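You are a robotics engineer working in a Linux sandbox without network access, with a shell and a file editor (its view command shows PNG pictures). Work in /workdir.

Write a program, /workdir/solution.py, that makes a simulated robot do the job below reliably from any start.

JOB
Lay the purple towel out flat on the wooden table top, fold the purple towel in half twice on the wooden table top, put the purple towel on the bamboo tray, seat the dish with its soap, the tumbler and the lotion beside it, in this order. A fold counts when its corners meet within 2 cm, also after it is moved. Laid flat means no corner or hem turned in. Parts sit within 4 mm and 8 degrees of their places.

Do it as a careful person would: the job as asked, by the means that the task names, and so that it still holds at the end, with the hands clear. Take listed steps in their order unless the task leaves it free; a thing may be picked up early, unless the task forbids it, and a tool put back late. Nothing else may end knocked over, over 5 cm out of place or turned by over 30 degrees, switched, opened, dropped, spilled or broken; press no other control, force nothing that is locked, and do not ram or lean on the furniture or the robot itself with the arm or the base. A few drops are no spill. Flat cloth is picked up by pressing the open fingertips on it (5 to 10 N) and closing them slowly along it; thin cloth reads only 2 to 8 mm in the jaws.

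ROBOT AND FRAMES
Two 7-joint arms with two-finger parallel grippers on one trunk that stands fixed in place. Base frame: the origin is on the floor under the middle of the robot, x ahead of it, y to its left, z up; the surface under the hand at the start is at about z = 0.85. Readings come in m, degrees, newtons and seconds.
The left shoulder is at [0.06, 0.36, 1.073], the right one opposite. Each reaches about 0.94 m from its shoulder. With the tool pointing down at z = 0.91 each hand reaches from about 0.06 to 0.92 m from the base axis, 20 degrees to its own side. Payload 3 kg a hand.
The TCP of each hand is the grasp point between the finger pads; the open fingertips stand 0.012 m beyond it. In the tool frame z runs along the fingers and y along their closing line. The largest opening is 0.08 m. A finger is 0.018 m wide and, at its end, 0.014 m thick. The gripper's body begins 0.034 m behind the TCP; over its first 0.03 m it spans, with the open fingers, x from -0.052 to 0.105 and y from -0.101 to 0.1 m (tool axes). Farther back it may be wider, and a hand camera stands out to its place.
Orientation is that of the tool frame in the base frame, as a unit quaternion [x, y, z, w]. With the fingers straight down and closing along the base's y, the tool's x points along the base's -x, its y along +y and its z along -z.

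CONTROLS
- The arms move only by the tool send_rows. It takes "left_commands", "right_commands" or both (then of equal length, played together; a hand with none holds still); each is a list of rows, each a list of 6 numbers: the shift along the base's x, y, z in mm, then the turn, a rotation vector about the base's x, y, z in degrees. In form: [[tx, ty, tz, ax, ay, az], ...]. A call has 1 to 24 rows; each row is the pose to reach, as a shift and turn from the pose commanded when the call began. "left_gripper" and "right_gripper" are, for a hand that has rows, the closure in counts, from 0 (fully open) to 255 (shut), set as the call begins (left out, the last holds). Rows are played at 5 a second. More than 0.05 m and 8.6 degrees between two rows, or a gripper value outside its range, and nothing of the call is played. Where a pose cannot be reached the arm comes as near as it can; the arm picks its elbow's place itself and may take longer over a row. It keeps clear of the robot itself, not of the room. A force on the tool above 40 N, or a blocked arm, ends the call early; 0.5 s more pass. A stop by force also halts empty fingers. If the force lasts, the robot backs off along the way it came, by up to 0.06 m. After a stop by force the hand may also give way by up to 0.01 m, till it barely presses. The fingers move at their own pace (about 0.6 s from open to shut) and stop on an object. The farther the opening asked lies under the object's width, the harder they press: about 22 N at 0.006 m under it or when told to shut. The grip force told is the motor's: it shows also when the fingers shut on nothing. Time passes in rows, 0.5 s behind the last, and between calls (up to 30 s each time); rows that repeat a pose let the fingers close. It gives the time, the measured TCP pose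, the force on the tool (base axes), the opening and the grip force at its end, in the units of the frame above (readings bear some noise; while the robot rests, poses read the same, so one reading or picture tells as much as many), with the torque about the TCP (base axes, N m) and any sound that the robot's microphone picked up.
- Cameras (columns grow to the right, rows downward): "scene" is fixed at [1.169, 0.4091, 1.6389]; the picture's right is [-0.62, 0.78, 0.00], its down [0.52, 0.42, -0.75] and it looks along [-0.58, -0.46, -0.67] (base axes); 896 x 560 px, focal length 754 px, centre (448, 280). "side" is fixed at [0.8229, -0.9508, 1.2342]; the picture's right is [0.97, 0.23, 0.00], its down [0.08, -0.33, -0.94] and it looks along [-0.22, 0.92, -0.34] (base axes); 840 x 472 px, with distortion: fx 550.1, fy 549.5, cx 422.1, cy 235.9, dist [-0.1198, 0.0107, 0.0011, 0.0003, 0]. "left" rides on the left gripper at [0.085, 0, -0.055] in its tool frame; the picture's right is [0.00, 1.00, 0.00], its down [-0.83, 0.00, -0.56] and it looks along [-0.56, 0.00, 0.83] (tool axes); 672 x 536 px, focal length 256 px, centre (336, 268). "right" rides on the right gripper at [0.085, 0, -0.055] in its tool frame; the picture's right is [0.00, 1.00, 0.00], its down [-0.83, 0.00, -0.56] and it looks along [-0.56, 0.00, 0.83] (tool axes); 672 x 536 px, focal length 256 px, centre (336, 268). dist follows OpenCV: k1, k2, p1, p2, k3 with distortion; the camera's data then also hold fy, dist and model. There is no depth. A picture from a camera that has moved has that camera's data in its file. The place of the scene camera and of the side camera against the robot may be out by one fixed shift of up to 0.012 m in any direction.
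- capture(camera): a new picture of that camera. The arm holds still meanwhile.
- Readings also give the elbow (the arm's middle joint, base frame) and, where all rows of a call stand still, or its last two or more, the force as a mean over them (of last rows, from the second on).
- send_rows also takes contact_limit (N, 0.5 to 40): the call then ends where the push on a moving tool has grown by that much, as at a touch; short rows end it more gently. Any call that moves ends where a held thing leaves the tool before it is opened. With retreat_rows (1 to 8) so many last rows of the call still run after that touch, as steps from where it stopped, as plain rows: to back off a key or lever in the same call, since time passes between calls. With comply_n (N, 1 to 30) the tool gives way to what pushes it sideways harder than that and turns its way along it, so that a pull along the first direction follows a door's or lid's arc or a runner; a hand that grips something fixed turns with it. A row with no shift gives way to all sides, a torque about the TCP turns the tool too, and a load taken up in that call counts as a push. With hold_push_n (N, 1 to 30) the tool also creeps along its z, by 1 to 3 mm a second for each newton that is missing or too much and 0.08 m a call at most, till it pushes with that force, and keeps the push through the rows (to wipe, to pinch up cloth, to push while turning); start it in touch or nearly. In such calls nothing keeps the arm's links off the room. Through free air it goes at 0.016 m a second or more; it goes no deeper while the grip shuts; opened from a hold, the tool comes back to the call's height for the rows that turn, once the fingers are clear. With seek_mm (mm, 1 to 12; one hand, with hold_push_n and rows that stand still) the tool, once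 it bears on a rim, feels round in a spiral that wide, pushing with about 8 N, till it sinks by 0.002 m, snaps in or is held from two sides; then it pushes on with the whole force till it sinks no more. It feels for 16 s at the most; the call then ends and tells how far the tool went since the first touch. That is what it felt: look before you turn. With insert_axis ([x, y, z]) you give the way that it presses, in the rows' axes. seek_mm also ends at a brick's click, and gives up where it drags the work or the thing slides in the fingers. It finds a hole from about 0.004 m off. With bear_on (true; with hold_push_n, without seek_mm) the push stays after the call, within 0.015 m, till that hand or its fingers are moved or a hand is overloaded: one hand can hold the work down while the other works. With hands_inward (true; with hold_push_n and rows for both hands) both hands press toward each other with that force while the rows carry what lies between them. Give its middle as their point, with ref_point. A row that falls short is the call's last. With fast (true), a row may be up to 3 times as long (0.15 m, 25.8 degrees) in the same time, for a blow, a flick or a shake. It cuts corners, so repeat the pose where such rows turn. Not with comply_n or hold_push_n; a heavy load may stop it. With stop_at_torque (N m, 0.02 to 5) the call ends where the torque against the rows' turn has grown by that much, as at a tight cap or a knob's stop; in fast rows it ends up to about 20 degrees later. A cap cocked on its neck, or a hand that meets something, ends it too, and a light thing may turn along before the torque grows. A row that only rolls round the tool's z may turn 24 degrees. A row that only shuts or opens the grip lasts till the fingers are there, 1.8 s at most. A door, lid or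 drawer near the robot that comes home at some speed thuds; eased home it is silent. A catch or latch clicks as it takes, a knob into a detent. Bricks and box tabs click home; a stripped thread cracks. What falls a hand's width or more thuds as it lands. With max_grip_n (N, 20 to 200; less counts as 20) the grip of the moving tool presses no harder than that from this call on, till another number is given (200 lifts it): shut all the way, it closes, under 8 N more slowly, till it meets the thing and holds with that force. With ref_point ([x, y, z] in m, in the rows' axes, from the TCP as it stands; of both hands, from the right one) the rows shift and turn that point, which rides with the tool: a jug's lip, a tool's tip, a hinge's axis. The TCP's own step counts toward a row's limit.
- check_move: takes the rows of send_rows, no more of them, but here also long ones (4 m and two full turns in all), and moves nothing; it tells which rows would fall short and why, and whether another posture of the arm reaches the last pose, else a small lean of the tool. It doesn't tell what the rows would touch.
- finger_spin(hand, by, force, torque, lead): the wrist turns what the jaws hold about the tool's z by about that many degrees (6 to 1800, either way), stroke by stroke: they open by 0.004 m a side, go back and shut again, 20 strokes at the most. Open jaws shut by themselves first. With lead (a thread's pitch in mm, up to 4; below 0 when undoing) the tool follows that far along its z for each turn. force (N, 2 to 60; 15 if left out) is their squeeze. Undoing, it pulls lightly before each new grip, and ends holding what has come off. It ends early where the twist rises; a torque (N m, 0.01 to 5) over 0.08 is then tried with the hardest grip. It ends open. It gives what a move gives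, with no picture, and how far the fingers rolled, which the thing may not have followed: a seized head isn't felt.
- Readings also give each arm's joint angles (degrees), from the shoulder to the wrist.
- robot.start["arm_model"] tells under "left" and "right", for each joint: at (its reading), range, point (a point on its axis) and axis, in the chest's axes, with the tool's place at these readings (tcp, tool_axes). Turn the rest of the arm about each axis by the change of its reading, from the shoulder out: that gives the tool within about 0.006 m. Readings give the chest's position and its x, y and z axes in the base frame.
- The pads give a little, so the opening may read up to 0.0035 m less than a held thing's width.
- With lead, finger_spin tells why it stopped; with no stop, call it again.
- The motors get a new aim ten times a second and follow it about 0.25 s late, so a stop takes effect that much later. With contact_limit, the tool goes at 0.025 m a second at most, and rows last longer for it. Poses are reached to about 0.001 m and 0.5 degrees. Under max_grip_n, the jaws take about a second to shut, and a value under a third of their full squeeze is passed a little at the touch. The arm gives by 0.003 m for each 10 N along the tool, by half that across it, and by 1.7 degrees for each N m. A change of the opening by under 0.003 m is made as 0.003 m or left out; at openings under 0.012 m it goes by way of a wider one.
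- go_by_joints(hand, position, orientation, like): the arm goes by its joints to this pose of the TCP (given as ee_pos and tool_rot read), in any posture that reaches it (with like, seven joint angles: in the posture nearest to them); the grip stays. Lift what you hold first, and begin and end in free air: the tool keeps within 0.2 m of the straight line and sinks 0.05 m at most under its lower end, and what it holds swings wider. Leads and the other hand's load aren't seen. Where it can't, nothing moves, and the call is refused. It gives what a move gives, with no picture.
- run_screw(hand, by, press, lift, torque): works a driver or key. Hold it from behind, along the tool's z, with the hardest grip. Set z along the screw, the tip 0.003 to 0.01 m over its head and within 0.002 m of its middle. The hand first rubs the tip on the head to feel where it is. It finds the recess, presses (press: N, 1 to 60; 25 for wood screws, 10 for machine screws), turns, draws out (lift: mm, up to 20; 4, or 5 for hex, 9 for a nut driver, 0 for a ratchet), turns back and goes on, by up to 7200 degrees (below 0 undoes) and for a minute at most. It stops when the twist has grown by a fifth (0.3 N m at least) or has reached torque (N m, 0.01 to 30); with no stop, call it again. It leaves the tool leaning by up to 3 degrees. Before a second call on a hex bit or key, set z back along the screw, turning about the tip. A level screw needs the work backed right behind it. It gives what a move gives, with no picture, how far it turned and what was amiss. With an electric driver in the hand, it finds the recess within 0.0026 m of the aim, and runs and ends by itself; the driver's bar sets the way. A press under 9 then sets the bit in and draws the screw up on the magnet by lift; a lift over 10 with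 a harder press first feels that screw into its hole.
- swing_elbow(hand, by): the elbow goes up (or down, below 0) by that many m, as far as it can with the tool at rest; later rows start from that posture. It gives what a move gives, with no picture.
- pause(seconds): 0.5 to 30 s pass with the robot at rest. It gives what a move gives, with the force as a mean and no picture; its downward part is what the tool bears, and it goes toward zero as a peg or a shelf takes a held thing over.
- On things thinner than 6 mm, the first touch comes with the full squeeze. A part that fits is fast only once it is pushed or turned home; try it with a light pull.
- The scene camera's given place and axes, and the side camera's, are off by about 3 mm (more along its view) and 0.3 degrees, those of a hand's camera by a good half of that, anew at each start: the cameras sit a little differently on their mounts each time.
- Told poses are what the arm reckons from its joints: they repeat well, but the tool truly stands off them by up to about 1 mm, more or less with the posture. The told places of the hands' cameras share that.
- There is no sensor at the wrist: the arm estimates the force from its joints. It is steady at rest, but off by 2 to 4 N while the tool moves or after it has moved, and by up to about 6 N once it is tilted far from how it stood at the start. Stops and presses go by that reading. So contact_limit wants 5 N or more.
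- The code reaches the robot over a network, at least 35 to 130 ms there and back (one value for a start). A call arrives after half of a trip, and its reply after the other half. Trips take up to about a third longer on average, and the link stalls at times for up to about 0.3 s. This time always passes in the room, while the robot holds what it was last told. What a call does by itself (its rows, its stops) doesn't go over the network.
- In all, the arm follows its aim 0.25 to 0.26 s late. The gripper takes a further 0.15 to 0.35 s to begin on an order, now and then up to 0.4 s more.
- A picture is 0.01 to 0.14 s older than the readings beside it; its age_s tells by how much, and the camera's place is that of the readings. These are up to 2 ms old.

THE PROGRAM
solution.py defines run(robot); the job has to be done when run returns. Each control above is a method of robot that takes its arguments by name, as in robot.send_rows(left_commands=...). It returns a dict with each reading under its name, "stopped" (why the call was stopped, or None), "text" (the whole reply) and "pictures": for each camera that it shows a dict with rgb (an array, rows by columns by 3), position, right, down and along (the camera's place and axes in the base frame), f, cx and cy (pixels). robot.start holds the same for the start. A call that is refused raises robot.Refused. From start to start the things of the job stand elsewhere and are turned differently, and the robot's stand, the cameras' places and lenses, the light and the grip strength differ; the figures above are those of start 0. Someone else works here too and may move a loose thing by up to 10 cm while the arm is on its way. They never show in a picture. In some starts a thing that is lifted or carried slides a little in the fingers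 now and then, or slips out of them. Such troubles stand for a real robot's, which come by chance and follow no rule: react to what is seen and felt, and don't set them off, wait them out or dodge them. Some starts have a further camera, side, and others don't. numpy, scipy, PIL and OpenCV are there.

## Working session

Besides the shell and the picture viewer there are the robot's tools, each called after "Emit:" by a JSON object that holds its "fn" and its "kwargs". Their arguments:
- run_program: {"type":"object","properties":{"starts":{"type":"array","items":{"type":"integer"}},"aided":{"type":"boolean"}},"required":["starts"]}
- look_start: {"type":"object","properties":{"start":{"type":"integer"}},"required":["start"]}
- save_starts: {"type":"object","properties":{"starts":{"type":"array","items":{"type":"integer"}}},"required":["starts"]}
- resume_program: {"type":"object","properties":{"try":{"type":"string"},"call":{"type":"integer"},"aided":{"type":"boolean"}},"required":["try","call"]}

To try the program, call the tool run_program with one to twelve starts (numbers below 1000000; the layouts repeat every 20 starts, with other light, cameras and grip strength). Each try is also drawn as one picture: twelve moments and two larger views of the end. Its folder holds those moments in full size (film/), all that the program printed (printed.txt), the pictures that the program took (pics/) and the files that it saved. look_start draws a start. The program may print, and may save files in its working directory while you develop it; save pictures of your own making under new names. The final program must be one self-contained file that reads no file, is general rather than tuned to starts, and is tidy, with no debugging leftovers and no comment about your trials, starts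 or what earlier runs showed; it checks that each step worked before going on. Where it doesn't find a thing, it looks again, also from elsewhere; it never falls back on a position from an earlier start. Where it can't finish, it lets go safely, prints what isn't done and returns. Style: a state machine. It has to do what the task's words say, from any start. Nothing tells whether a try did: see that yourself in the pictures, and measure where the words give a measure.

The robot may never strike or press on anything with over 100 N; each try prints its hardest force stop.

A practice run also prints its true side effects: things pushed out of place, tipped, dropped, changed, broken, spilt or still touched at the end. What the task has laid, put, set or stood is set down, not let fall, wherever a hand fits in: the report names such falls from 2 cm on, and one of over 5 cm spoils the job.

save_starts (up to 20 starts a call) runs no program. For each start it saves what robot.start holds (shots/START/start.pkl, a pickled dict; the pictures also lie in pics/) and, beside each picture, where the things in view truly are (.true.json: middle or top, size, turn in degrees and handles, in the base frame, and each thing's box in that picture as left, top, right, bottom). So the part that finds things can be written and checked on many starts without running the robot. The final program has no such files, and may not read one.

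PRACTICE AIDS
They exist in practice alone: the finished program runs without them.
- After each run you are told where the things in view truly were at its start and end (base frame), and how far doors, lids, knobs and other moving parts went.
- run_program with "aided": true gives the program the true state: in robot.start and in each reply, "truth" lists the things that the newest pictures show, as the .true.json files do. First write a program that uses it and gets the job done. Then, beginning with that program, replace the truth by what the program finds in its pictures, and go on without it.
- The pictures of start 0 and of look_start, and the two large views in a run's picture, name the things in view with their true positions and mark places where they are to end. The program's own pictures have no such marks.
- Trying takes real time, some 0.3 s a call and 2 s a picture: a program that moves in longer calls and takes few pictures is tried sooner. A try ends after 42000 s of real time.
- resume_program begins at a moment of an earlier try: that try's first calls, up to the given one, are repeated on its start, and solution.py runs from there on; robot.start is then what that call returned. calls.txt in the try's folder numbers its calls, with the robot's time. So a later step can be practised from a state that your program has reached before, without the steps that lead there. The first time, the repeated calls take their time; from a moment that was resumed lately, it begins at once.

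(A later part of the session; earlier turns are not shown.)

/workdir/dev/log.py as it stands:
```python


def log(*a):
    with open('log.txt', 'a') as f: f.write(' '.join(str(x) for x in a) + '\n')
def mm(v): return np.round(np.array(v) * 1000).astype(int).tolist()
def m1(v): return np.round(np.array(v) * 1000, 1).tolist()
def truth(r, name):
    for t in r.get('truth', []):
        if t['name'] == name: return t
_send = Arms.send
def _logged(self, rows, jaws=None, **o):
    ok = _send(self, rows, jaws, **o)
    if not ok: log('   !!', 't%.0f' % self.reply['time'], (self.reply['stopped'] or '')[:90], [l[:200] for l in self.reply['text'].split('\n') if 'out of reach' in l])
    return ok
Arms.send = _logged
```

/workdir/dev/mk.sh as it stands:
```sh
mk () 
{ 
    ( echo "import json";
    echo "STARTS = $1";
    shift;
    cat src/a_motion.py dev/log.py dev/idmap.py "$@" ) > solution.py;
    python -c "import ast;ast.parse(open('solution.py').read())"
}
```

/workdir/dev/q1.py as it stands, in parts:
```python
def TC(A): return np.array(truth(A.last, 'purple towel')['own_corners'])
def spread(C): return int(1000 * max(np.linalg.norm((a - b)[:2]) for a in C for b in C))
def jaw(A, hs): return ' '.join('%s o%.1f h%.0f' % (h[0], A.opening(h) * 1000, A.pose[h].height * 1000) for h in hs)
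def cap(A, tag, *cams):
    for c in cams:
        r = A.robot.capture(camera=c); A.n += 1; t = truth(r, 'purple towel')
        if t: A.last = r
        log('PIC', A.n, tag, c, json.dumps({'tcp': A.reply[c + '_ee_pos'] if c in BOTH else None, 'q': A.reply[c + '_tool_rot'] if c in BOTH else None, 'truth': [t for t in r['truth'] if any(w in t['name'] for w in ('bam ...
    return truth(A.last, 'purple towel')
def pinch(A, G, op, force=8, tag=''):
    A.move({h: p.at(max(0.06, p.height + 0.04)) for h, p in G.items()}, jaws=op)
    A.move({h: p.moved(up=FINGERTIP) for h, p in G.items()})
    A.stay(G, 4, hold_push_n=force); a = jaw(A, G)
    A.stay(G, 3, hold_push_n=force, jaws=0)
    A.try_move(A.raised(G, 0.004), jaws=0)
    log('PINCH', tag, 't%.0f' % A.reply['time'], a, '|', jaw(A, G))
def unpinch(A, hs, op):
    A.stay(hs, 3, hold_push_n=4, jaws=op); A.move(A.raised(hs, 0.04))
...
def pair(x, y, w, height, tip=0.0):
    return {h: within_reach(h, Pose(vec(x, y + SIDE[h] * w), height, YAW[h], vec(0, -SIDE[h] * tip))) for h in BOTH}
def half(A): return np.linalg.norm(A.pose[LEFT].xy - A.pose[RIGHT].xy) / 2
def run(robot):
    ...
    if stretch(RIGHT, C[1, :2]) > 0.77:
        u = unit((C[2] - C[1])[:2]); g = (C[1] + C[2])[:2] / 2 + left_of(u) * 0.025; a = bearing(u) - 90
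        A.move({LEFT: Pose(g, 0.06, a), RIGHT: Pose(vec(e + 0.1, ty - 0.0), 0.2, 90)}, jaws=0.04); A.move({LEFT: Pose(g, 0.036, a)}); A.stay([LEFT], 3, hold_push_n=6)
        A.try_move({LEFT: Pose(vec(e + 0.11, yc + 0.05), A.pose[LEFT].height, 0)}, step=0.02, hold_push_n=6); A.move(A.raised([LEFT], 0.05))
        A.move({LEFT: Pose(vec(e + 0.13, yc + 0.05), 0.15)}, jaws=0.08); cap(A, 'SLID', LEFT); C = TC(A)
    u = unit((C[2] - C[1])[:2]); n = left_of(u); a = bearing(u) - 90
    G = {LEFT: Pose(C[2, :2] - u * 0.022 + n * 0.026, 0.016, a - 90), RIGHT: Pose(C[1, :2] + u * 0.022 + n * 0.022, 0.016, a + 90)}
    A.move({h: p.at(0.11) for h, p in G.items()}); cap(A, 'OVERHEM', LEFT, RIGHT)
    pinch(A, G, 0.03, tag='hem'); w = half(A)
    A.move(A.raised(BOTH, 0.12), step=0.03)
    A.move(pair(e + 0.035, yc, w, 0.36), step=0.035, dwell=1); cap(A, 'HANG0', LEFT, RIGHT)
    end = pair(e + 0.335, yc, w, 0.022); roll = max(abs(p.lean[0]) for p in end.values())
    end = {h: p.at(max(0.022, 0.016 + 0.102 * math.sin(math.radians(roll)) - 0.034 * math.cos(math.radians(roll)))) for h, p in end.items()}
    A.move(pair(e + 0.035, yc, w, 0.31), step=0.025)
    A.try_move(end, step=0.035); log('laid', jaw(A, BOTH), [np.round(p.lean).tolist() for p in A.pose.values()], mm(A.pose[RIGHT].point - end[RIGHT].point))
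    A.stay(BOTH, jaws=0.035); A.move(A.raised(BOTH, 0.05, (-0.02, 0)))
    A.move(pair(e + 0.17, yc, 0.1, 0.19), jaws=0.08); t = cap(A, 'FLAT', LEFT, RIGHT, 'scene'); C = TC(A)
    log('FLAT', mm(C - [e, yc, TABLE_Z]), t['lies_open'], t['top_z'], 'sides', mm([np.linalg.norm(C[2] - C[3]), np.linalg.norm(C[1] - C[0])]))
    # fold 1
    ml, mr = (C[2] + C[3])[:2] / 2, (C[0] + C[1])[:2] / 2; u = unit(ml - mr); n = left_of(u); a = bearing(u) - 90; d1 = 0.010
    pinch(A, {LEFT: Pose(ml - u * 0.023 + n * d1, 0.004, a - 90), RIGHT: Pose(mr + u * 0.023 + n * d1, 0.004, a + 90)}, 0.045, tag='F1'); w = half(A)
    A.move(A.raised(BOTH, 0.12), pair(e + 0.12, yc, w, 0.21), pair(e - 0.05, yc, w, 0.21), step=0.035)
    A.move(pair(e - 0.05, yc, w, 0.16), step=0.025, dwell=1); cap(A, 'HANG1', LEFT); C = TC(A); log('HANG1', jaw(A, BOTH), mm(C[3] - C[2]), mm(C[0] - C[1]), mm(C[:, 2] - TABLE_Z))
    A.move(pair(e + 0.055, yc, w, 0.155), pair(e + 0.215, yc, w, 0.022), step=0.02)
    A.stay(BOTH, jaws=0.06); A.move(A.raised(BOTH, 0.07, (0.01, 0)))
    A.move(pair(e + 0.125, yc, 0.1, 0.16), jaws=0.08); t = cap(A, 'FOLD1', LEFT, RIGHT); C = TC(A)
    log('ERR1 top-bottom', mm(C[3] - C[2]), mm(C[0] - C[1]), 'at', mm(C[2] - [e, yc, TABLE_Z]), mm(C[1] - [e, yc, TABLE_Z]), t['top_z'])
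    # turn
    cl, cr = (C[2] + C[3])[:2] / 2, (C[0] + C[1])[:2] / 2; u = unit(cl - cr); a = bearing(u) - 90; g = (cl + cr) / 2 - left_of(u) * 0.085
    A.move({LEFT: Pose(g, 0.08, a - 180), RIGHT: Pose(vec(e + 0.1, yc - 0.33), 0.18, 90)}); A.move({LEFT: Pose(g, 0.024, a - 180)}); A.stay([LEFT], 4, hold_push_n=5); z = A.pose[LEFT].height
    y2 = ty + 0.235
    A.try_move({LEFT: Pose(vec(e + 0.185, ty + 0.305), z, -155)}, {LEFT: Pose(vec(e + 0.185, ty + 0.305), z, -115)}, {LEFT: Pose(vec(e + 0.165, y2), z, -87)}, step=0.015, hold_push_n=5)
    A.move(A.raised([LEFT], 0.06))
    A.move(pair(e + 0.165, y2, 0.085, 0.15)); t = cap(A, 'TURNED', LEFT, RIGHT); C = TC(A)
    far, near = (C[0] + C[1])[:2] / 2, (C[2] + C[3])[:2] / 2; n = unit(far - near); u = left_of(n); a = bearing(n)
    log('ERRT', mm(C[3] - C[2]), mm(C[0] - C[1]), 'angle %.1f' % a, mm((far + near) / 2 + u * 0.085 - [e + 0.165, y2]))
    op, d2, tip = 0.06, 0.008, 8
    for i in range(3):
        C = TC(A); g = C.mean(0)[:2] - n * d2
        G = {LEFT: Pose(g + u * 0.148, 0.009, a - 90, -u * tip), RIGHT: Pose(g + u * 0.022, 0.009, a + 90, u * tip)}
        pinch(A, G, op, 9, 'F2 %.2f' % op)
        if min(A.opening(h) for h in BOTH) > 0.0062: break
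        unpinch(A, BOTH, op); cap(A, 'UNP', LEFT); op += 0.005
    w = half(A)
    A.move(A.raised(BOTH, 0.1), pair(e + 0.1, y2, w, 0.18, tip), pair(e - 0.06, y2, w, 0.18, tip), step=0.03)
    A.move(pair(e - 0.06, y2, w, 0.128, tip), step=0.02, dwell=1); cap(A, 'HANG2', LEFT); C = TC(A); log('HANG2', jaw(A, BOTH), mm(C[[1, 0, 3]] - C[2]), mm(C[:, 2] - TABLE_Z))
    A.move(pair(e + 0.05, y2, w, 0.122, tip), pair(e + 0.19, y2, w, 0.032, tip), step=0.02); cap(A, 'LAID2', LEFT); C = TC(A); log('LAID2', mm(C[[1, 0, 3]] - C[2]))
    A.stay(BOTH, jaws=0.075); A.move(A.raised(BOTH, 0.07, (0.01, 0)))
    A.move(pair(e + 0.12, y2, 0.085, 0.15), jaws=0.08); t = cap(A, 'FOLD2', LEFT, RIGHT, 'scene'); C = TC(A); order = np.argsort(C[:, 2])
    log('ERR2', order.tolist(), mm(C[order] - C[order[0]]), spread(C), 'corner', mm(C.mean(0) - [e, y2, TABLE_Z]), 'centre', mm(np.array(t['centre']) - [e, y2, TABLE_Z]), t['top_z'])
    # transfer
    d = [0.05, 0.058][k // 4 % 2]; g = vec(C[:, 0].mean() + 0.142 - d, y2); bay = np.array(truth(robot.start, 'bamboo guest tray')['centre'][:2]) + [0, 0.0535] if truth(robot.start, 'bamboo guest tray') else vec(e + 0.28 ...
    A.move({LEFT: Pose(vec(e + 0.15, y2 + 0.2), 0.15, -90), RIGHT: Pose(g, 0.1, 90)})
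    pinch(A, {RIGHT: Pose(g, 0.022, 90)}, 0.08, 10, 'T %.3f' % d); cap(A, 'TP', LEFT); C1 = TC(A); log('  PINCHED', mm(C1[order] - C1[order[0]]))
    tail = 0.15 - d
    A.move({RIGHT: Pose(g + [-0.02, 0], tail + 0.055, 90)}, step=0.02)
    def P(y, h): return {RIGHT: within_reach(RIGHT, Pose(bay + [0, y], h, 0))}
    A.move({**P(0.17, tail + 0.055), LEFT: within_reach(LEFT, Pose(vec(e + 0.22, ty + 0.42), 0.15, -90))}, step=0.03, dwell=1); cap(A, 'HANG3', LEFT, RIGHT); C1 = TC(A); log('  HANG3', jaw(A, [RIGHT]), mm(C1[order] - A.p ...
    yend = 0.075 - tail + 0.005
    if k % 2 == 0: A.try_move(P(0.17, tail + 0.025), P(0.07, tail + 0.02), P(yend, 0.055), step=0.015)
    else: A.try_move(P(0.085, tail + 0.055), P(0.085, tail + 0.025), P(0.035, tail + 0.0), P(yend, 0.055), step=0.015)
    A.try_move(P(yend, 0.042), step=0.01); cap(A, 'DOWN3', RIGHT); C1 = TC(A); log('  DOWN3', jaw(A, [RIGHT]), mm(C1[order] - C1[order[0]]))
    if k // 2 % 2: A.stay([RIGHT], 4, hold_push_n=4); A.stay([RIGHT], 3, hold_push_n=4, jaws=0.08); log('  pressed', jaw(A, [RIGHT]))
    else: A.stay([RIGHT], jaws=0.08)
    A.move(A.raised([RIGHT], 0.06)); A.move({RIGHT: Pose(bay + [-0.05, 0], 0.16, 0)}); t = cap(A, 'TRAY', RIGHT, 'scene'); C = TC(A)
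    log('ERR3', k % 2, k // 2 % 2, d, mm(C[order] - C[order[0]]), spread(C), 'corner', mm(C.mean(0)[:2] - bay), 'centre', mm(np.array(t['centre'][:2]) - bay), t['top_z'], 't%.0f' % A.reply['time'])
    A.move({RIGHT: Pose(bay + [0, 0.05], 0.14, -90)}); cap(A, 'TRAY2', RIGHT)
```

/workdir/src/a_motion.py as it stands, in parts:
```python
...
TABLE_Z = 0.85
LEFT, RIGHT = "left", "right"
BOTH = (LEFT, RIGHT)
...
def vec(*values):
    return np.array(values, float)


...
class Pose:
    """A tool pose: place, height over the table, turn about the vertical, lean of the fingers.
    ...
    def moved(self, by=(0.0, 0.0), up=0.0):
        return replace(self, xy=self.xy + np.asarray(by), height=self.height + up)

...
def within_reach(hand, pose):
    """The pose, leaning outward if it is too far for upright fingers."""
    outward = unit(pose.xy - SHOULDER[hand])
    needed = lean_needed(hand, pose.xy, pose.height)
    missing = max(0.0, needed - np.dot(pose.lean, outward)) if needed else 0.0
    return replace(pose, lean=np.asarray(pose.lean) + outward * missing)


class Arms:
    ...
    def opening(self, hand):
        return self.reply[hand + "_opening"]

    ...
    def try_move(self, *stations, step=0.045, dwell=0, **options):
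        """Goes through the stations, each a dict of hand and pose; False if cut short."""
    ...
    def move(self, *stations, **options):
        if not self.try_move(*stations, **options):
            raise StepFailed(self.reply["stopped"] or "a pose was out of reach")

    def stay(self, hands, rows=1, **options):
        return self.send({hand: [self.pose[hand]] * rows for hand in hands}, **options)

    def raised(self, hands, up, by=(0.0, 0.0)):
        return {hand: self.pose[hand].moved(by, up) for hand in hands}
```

View /tmp/m.png

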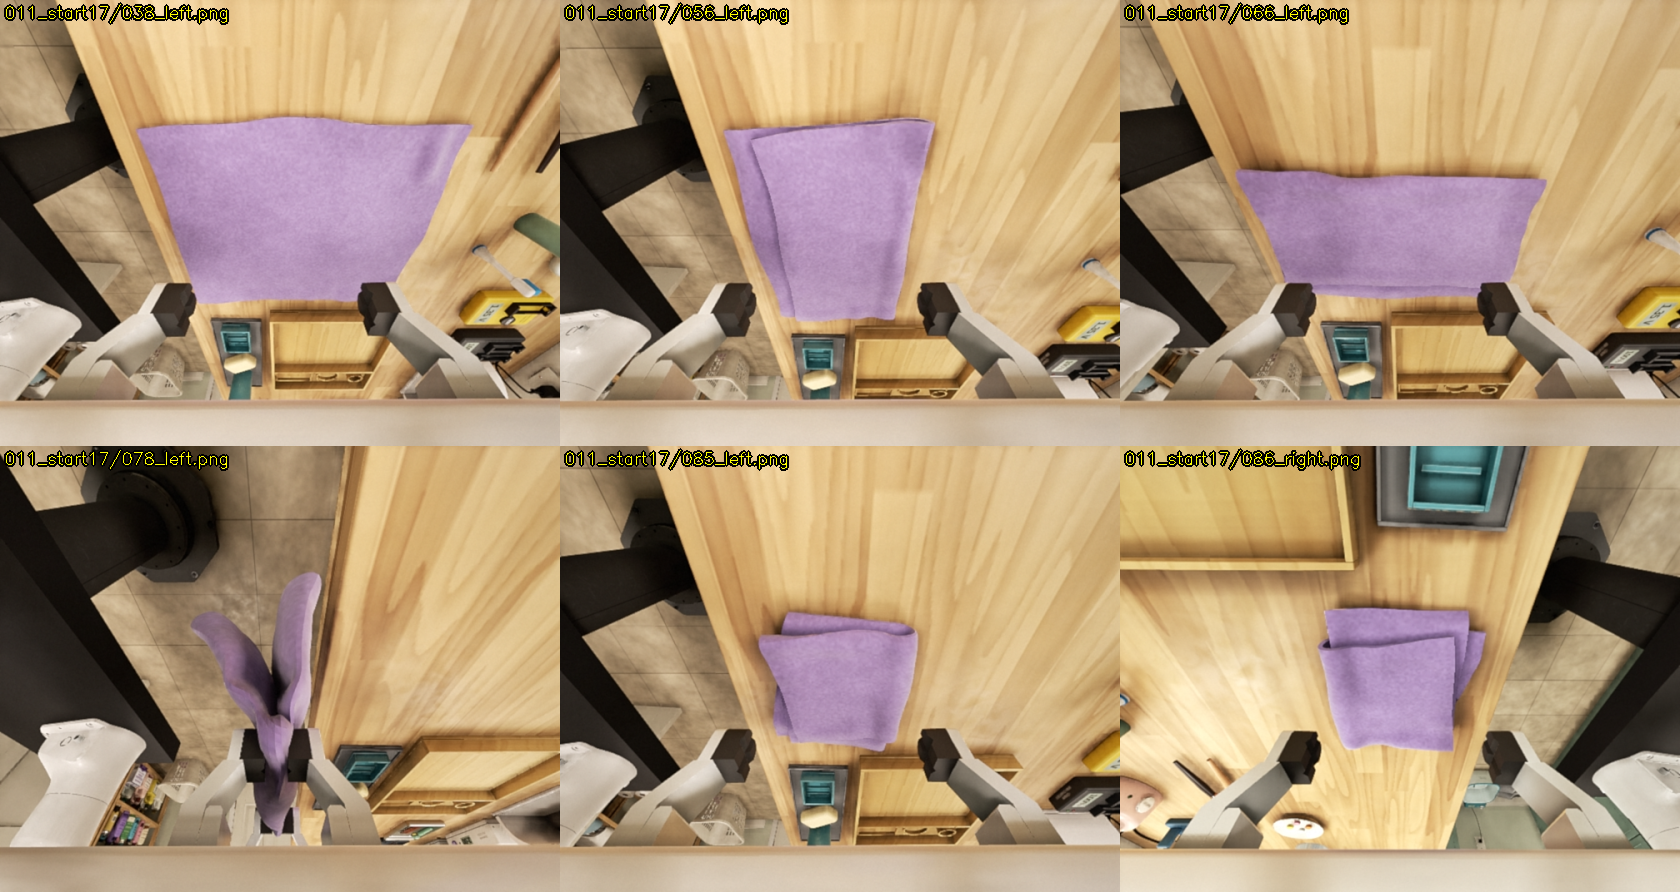

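```bash
cd /workdir
python - <<'EOF'
s=open('/workdir/dev/q1.py').read()
a=s.index("    pinch(A, G, 0.03, tag='hem'); w = half(A)")
b=s.index("    A.move(A.raised(BOTH, 0.12), step=0.03)\n    A.move(pair(e + 0.035")
s=s[:a]+"""    op, f = [(0.03, 5), (0.025, 8), (0.025, 5)][k % 3]
    for i in range(4):
        pinch(A, G, op, f, tag='hem %s' % ((op, f),)); A.move(A.raised(BOTH, 0.02)); log('  lifted', jaw(A, BOTH))
        if all(0.002 < A.opening(h) < 0.0063 for h in BOTH): break
        thick = max(A.opening(h) for h in BOTH) > 0.0063
        A.move(A.raised(BOTH, -0.02)); unpinch(A, BOTH, op); op += -0.004 if thick else 0.004; cap(A, 'UNP', LEFT); log('  moved', mm(TC(A) - C))
    w = half(A)
"""+s[b:]
s=s.replace("d1 = 0.010","d1 = 0.001")
a=s.index("    op, d2, tip = 0.06, 0.008, 8")
b=s.index("    A.move(pair(e + 0.12, y2, 0.085, 0.15), jaws=0.08); t = cap(A, 'FOLD2'")
s=s[:a]+"""    op, d2, tip = 0.06, -0.002, 8; zlay = k % 2; far_in = [0.148, 0.162, 0.148][k // 2 % 3]
    for i in range(3):
        C = TC(A); g = C.mean(0)[:2] - n * d2
        if zlay: g = C[3, :2] + n * 0.042
        G = {LEFT: Pose(g + u * far_in, 0.009, a - 90, -u * tip), RIGHT: Pose(g + u * 0.022, 0.009, a + 90, u * tip)}
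        pinch(A, G, op, 9, 'F2 %s' % ((zlay, op, far_in),))
        if min(A.opening(h) for h in BOTH) > 0.0062: break
        unpinch(A, BOTH, op); cap(A, 'UNP', LEFT); op += 0.005
    w = half(A)
    if not zlay:
        A.move(A.raised(BOTH, 0.1), pair(e + 0.14, y2, w, 0.18, tip), pair(e - 0.06, y2, w, 0.18, tip), step=0.03)
        A.move(pair(e - 0.06, y2, w, 0.128, tip), step=0.02, dwell=1); cap(A, 'HANG2', LEFT); C = TC(A); log('HANG2', jaw(A, BOTH), mm(C[[1, 0, 3]] - C[2]), mm(C[:, 2] - TABLE_Z))
        A.move(pair(e + 0.05, y2, w, 0.122, tip), pair(e + 0.19, y2, w, 0.032, tip), step=0.02)
    else:
        held = C[2, :2] - G[RIGHT].xy
        A.move(pair(e + 0.12, y2, w, 0.28, tip), pair(e - 0.06, y2, w, 0.28, tip), step=0.03)
        A.move(pair(e - 0.06, y2, w, 0.225, tip), step=0.02, dwell=1); cap(A, 'HANG2', LEFT); C = TC(A); log('HANG2', jaw(A, BOTH), mm(C - A.pose[RIGHT].point))
        A.move(pair(e + 0.06, y2, w, 0.215, tip), pair(e + 0.21, y2, w, 0.10, tip), step=0.02); cap(A, 'HALF2', RIGHT); C = TC(A); log('HALF2', mm(C - [e, y2, TABLE_Z]))
        to = C[1, :2] - held + [-0.004, 0]; lead = vec([0, 0, 15][k // 2 % 3], 0)
        end = {h: replace(p, lean=p.lean + lead) for h, p in pair(to[0], to[1] + w, w, [0.036, 0.046, 0.04][k // 2 % 3], tip).items()}
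        A.move({h: p.moved((0.02, 0), 0.025) for h, p in end.items()}, step=0.02); A.move(end, step=0.01); log('  endZ', mm(to - [e, y2]))
    cap(A, 'LAID2', LEFT, RIGHT); C = TC(A); log('LAID2', mm(C[[1, 0, 3]] - C[2]))
    A.stay(BOTH, jaws=0.075); A.move(A.raised(BOTH, 0.07, (0.01 * (not zlay), 0)))
"""+s[b:]
s=s.replace("C = TC(A); order = np.argsort(C[:, 2])","C = TC(A); order = np.array([0, 1, 2, 3])")
a=s.index("    # transfer")
s=s[:a]+"""    # transfer
    bay = np.array(truth(robot.start, 'bamboo guest tray')['centre'][:2]) + [0, 0.0535]
    A.move({LEFT: Pose(vec(e + 0.15, y2 + 0.22), 0.15, -90)})
    for rep in range(2):
        var = (k // 2 + rep * 3) % 6; C = TC(A); d = [0.052, 0.06][var % 2]; off = 0.02
        n, u = (vec(1, 0), vec(0, 1)) if rep == 0 else (vec(0, 1), vec(-1, 0)); floor = 0.006 * rep
        ends = sorted(C[:, :2] @ n); g = n * (np.mean(ends[2:]) + d) + u * (np.mean(C[:, :2] @ u) + 0.089 - off); yaw = 90 + 90 * rep
        A.move({RIGHT: within_reach(RIGHT, Pose(g, 0.1, yaw))})
        pinch(A, {RIGHT: within_reach(RIGHT, Pose(g, 0.022 + floor, yaw))}, 0.08, 10, 'T %d' % var); cap(A, 'TP', RIGHT); C1 = TC(A); log('  PINCHED', mm(C1 - C1[0]))
        tail = 0.15 - d
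        A.move({RIGHT: within_reach(RIGHT, Pose(g + n * 0.03, tail + 0.06, yaw))}, step=0.02)
        def P(y, h): return {RIGHT: within_reach(RIGHT, Pose(bay + [off, y], h, 180))}
        A.move({**P(0.085, tail + 0.06), LEFT: within_reach(LEFT, Pose(vec(e + 0.22, ty + 0.36), 0.15, -90))}, step=0.03, dwell=1); cap(A, 'HANG3', LEFT, RIGHT); C1 = TC(A); log('  HANG3', jaw(A, [RIGHT]), mm(C1 - A.pose[RIGHT].point))
        yend = 0.075 - tail; over = [0, 0.012, 0][var // 2]
        A.try_move(P(0.085, tail + 0.03), P(0.035, tail + 0.0), P(yend - over, 0.058), step=0.015)
        A.try_move(P(yend, 0.04), step=0.006); cap(A, 'DOWN3', RIGHT); C1 = TC(A); log('  DOWN3', jaw(A, [RIGHT]), mm(C1 - A.pose[RIGHT].point))
        if var < 4: A.stay([RIGHT], 3, hold_push_n=4); A.stay([RIGHT], 3, hold_push_n=4, jaws=0.08)
        else: A.stay([RIGHT], jaws=0.08)
        A.move(A.raised([RIGHT], 0.06)); A.move({RIGHT: within_reach(RIGHT, Pose(bay + [0.0, 0], 0.15, 180))}); t = cap(A, 'TRAY', RIGHT, 'scene'); C = TC(A)
        D = C - C[0]; log('ERR3', rep, var, mm(np.c_[D[:, 1], -D[:, 0], D[:, 2]]), spread(C), 'corner', mm(C.mean(0)[:2] - bay), 'centre', mm(np.array(t['centre'][:2]) - bay), t['top_z'], 't%.0f' % A.reply['time'])
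"""
open('/workdir/dev/q2.py','w').write(s)
EOF
source dev/mk.sh; mk "[12,0,17,5,9,18,2,3,7,13,14,16]" dev/q2.py
cat > dev/tab.sh <<'EOF'
# usage: tab.sh run tag...
r=$1; shift
for tag in "$@"; do echo "== $tag"; for d in $(ls -d /workdir/runs/${r}_start* | sort -t t -k3 -n); do s=${d##*start}; grep "^$tag" $d/log.txt | sed -e "s/^$tag/$s/" -e 's/, /,/g' | cut -c1-${W:-170}; done; done
EOF
```

```text
(no output)
```

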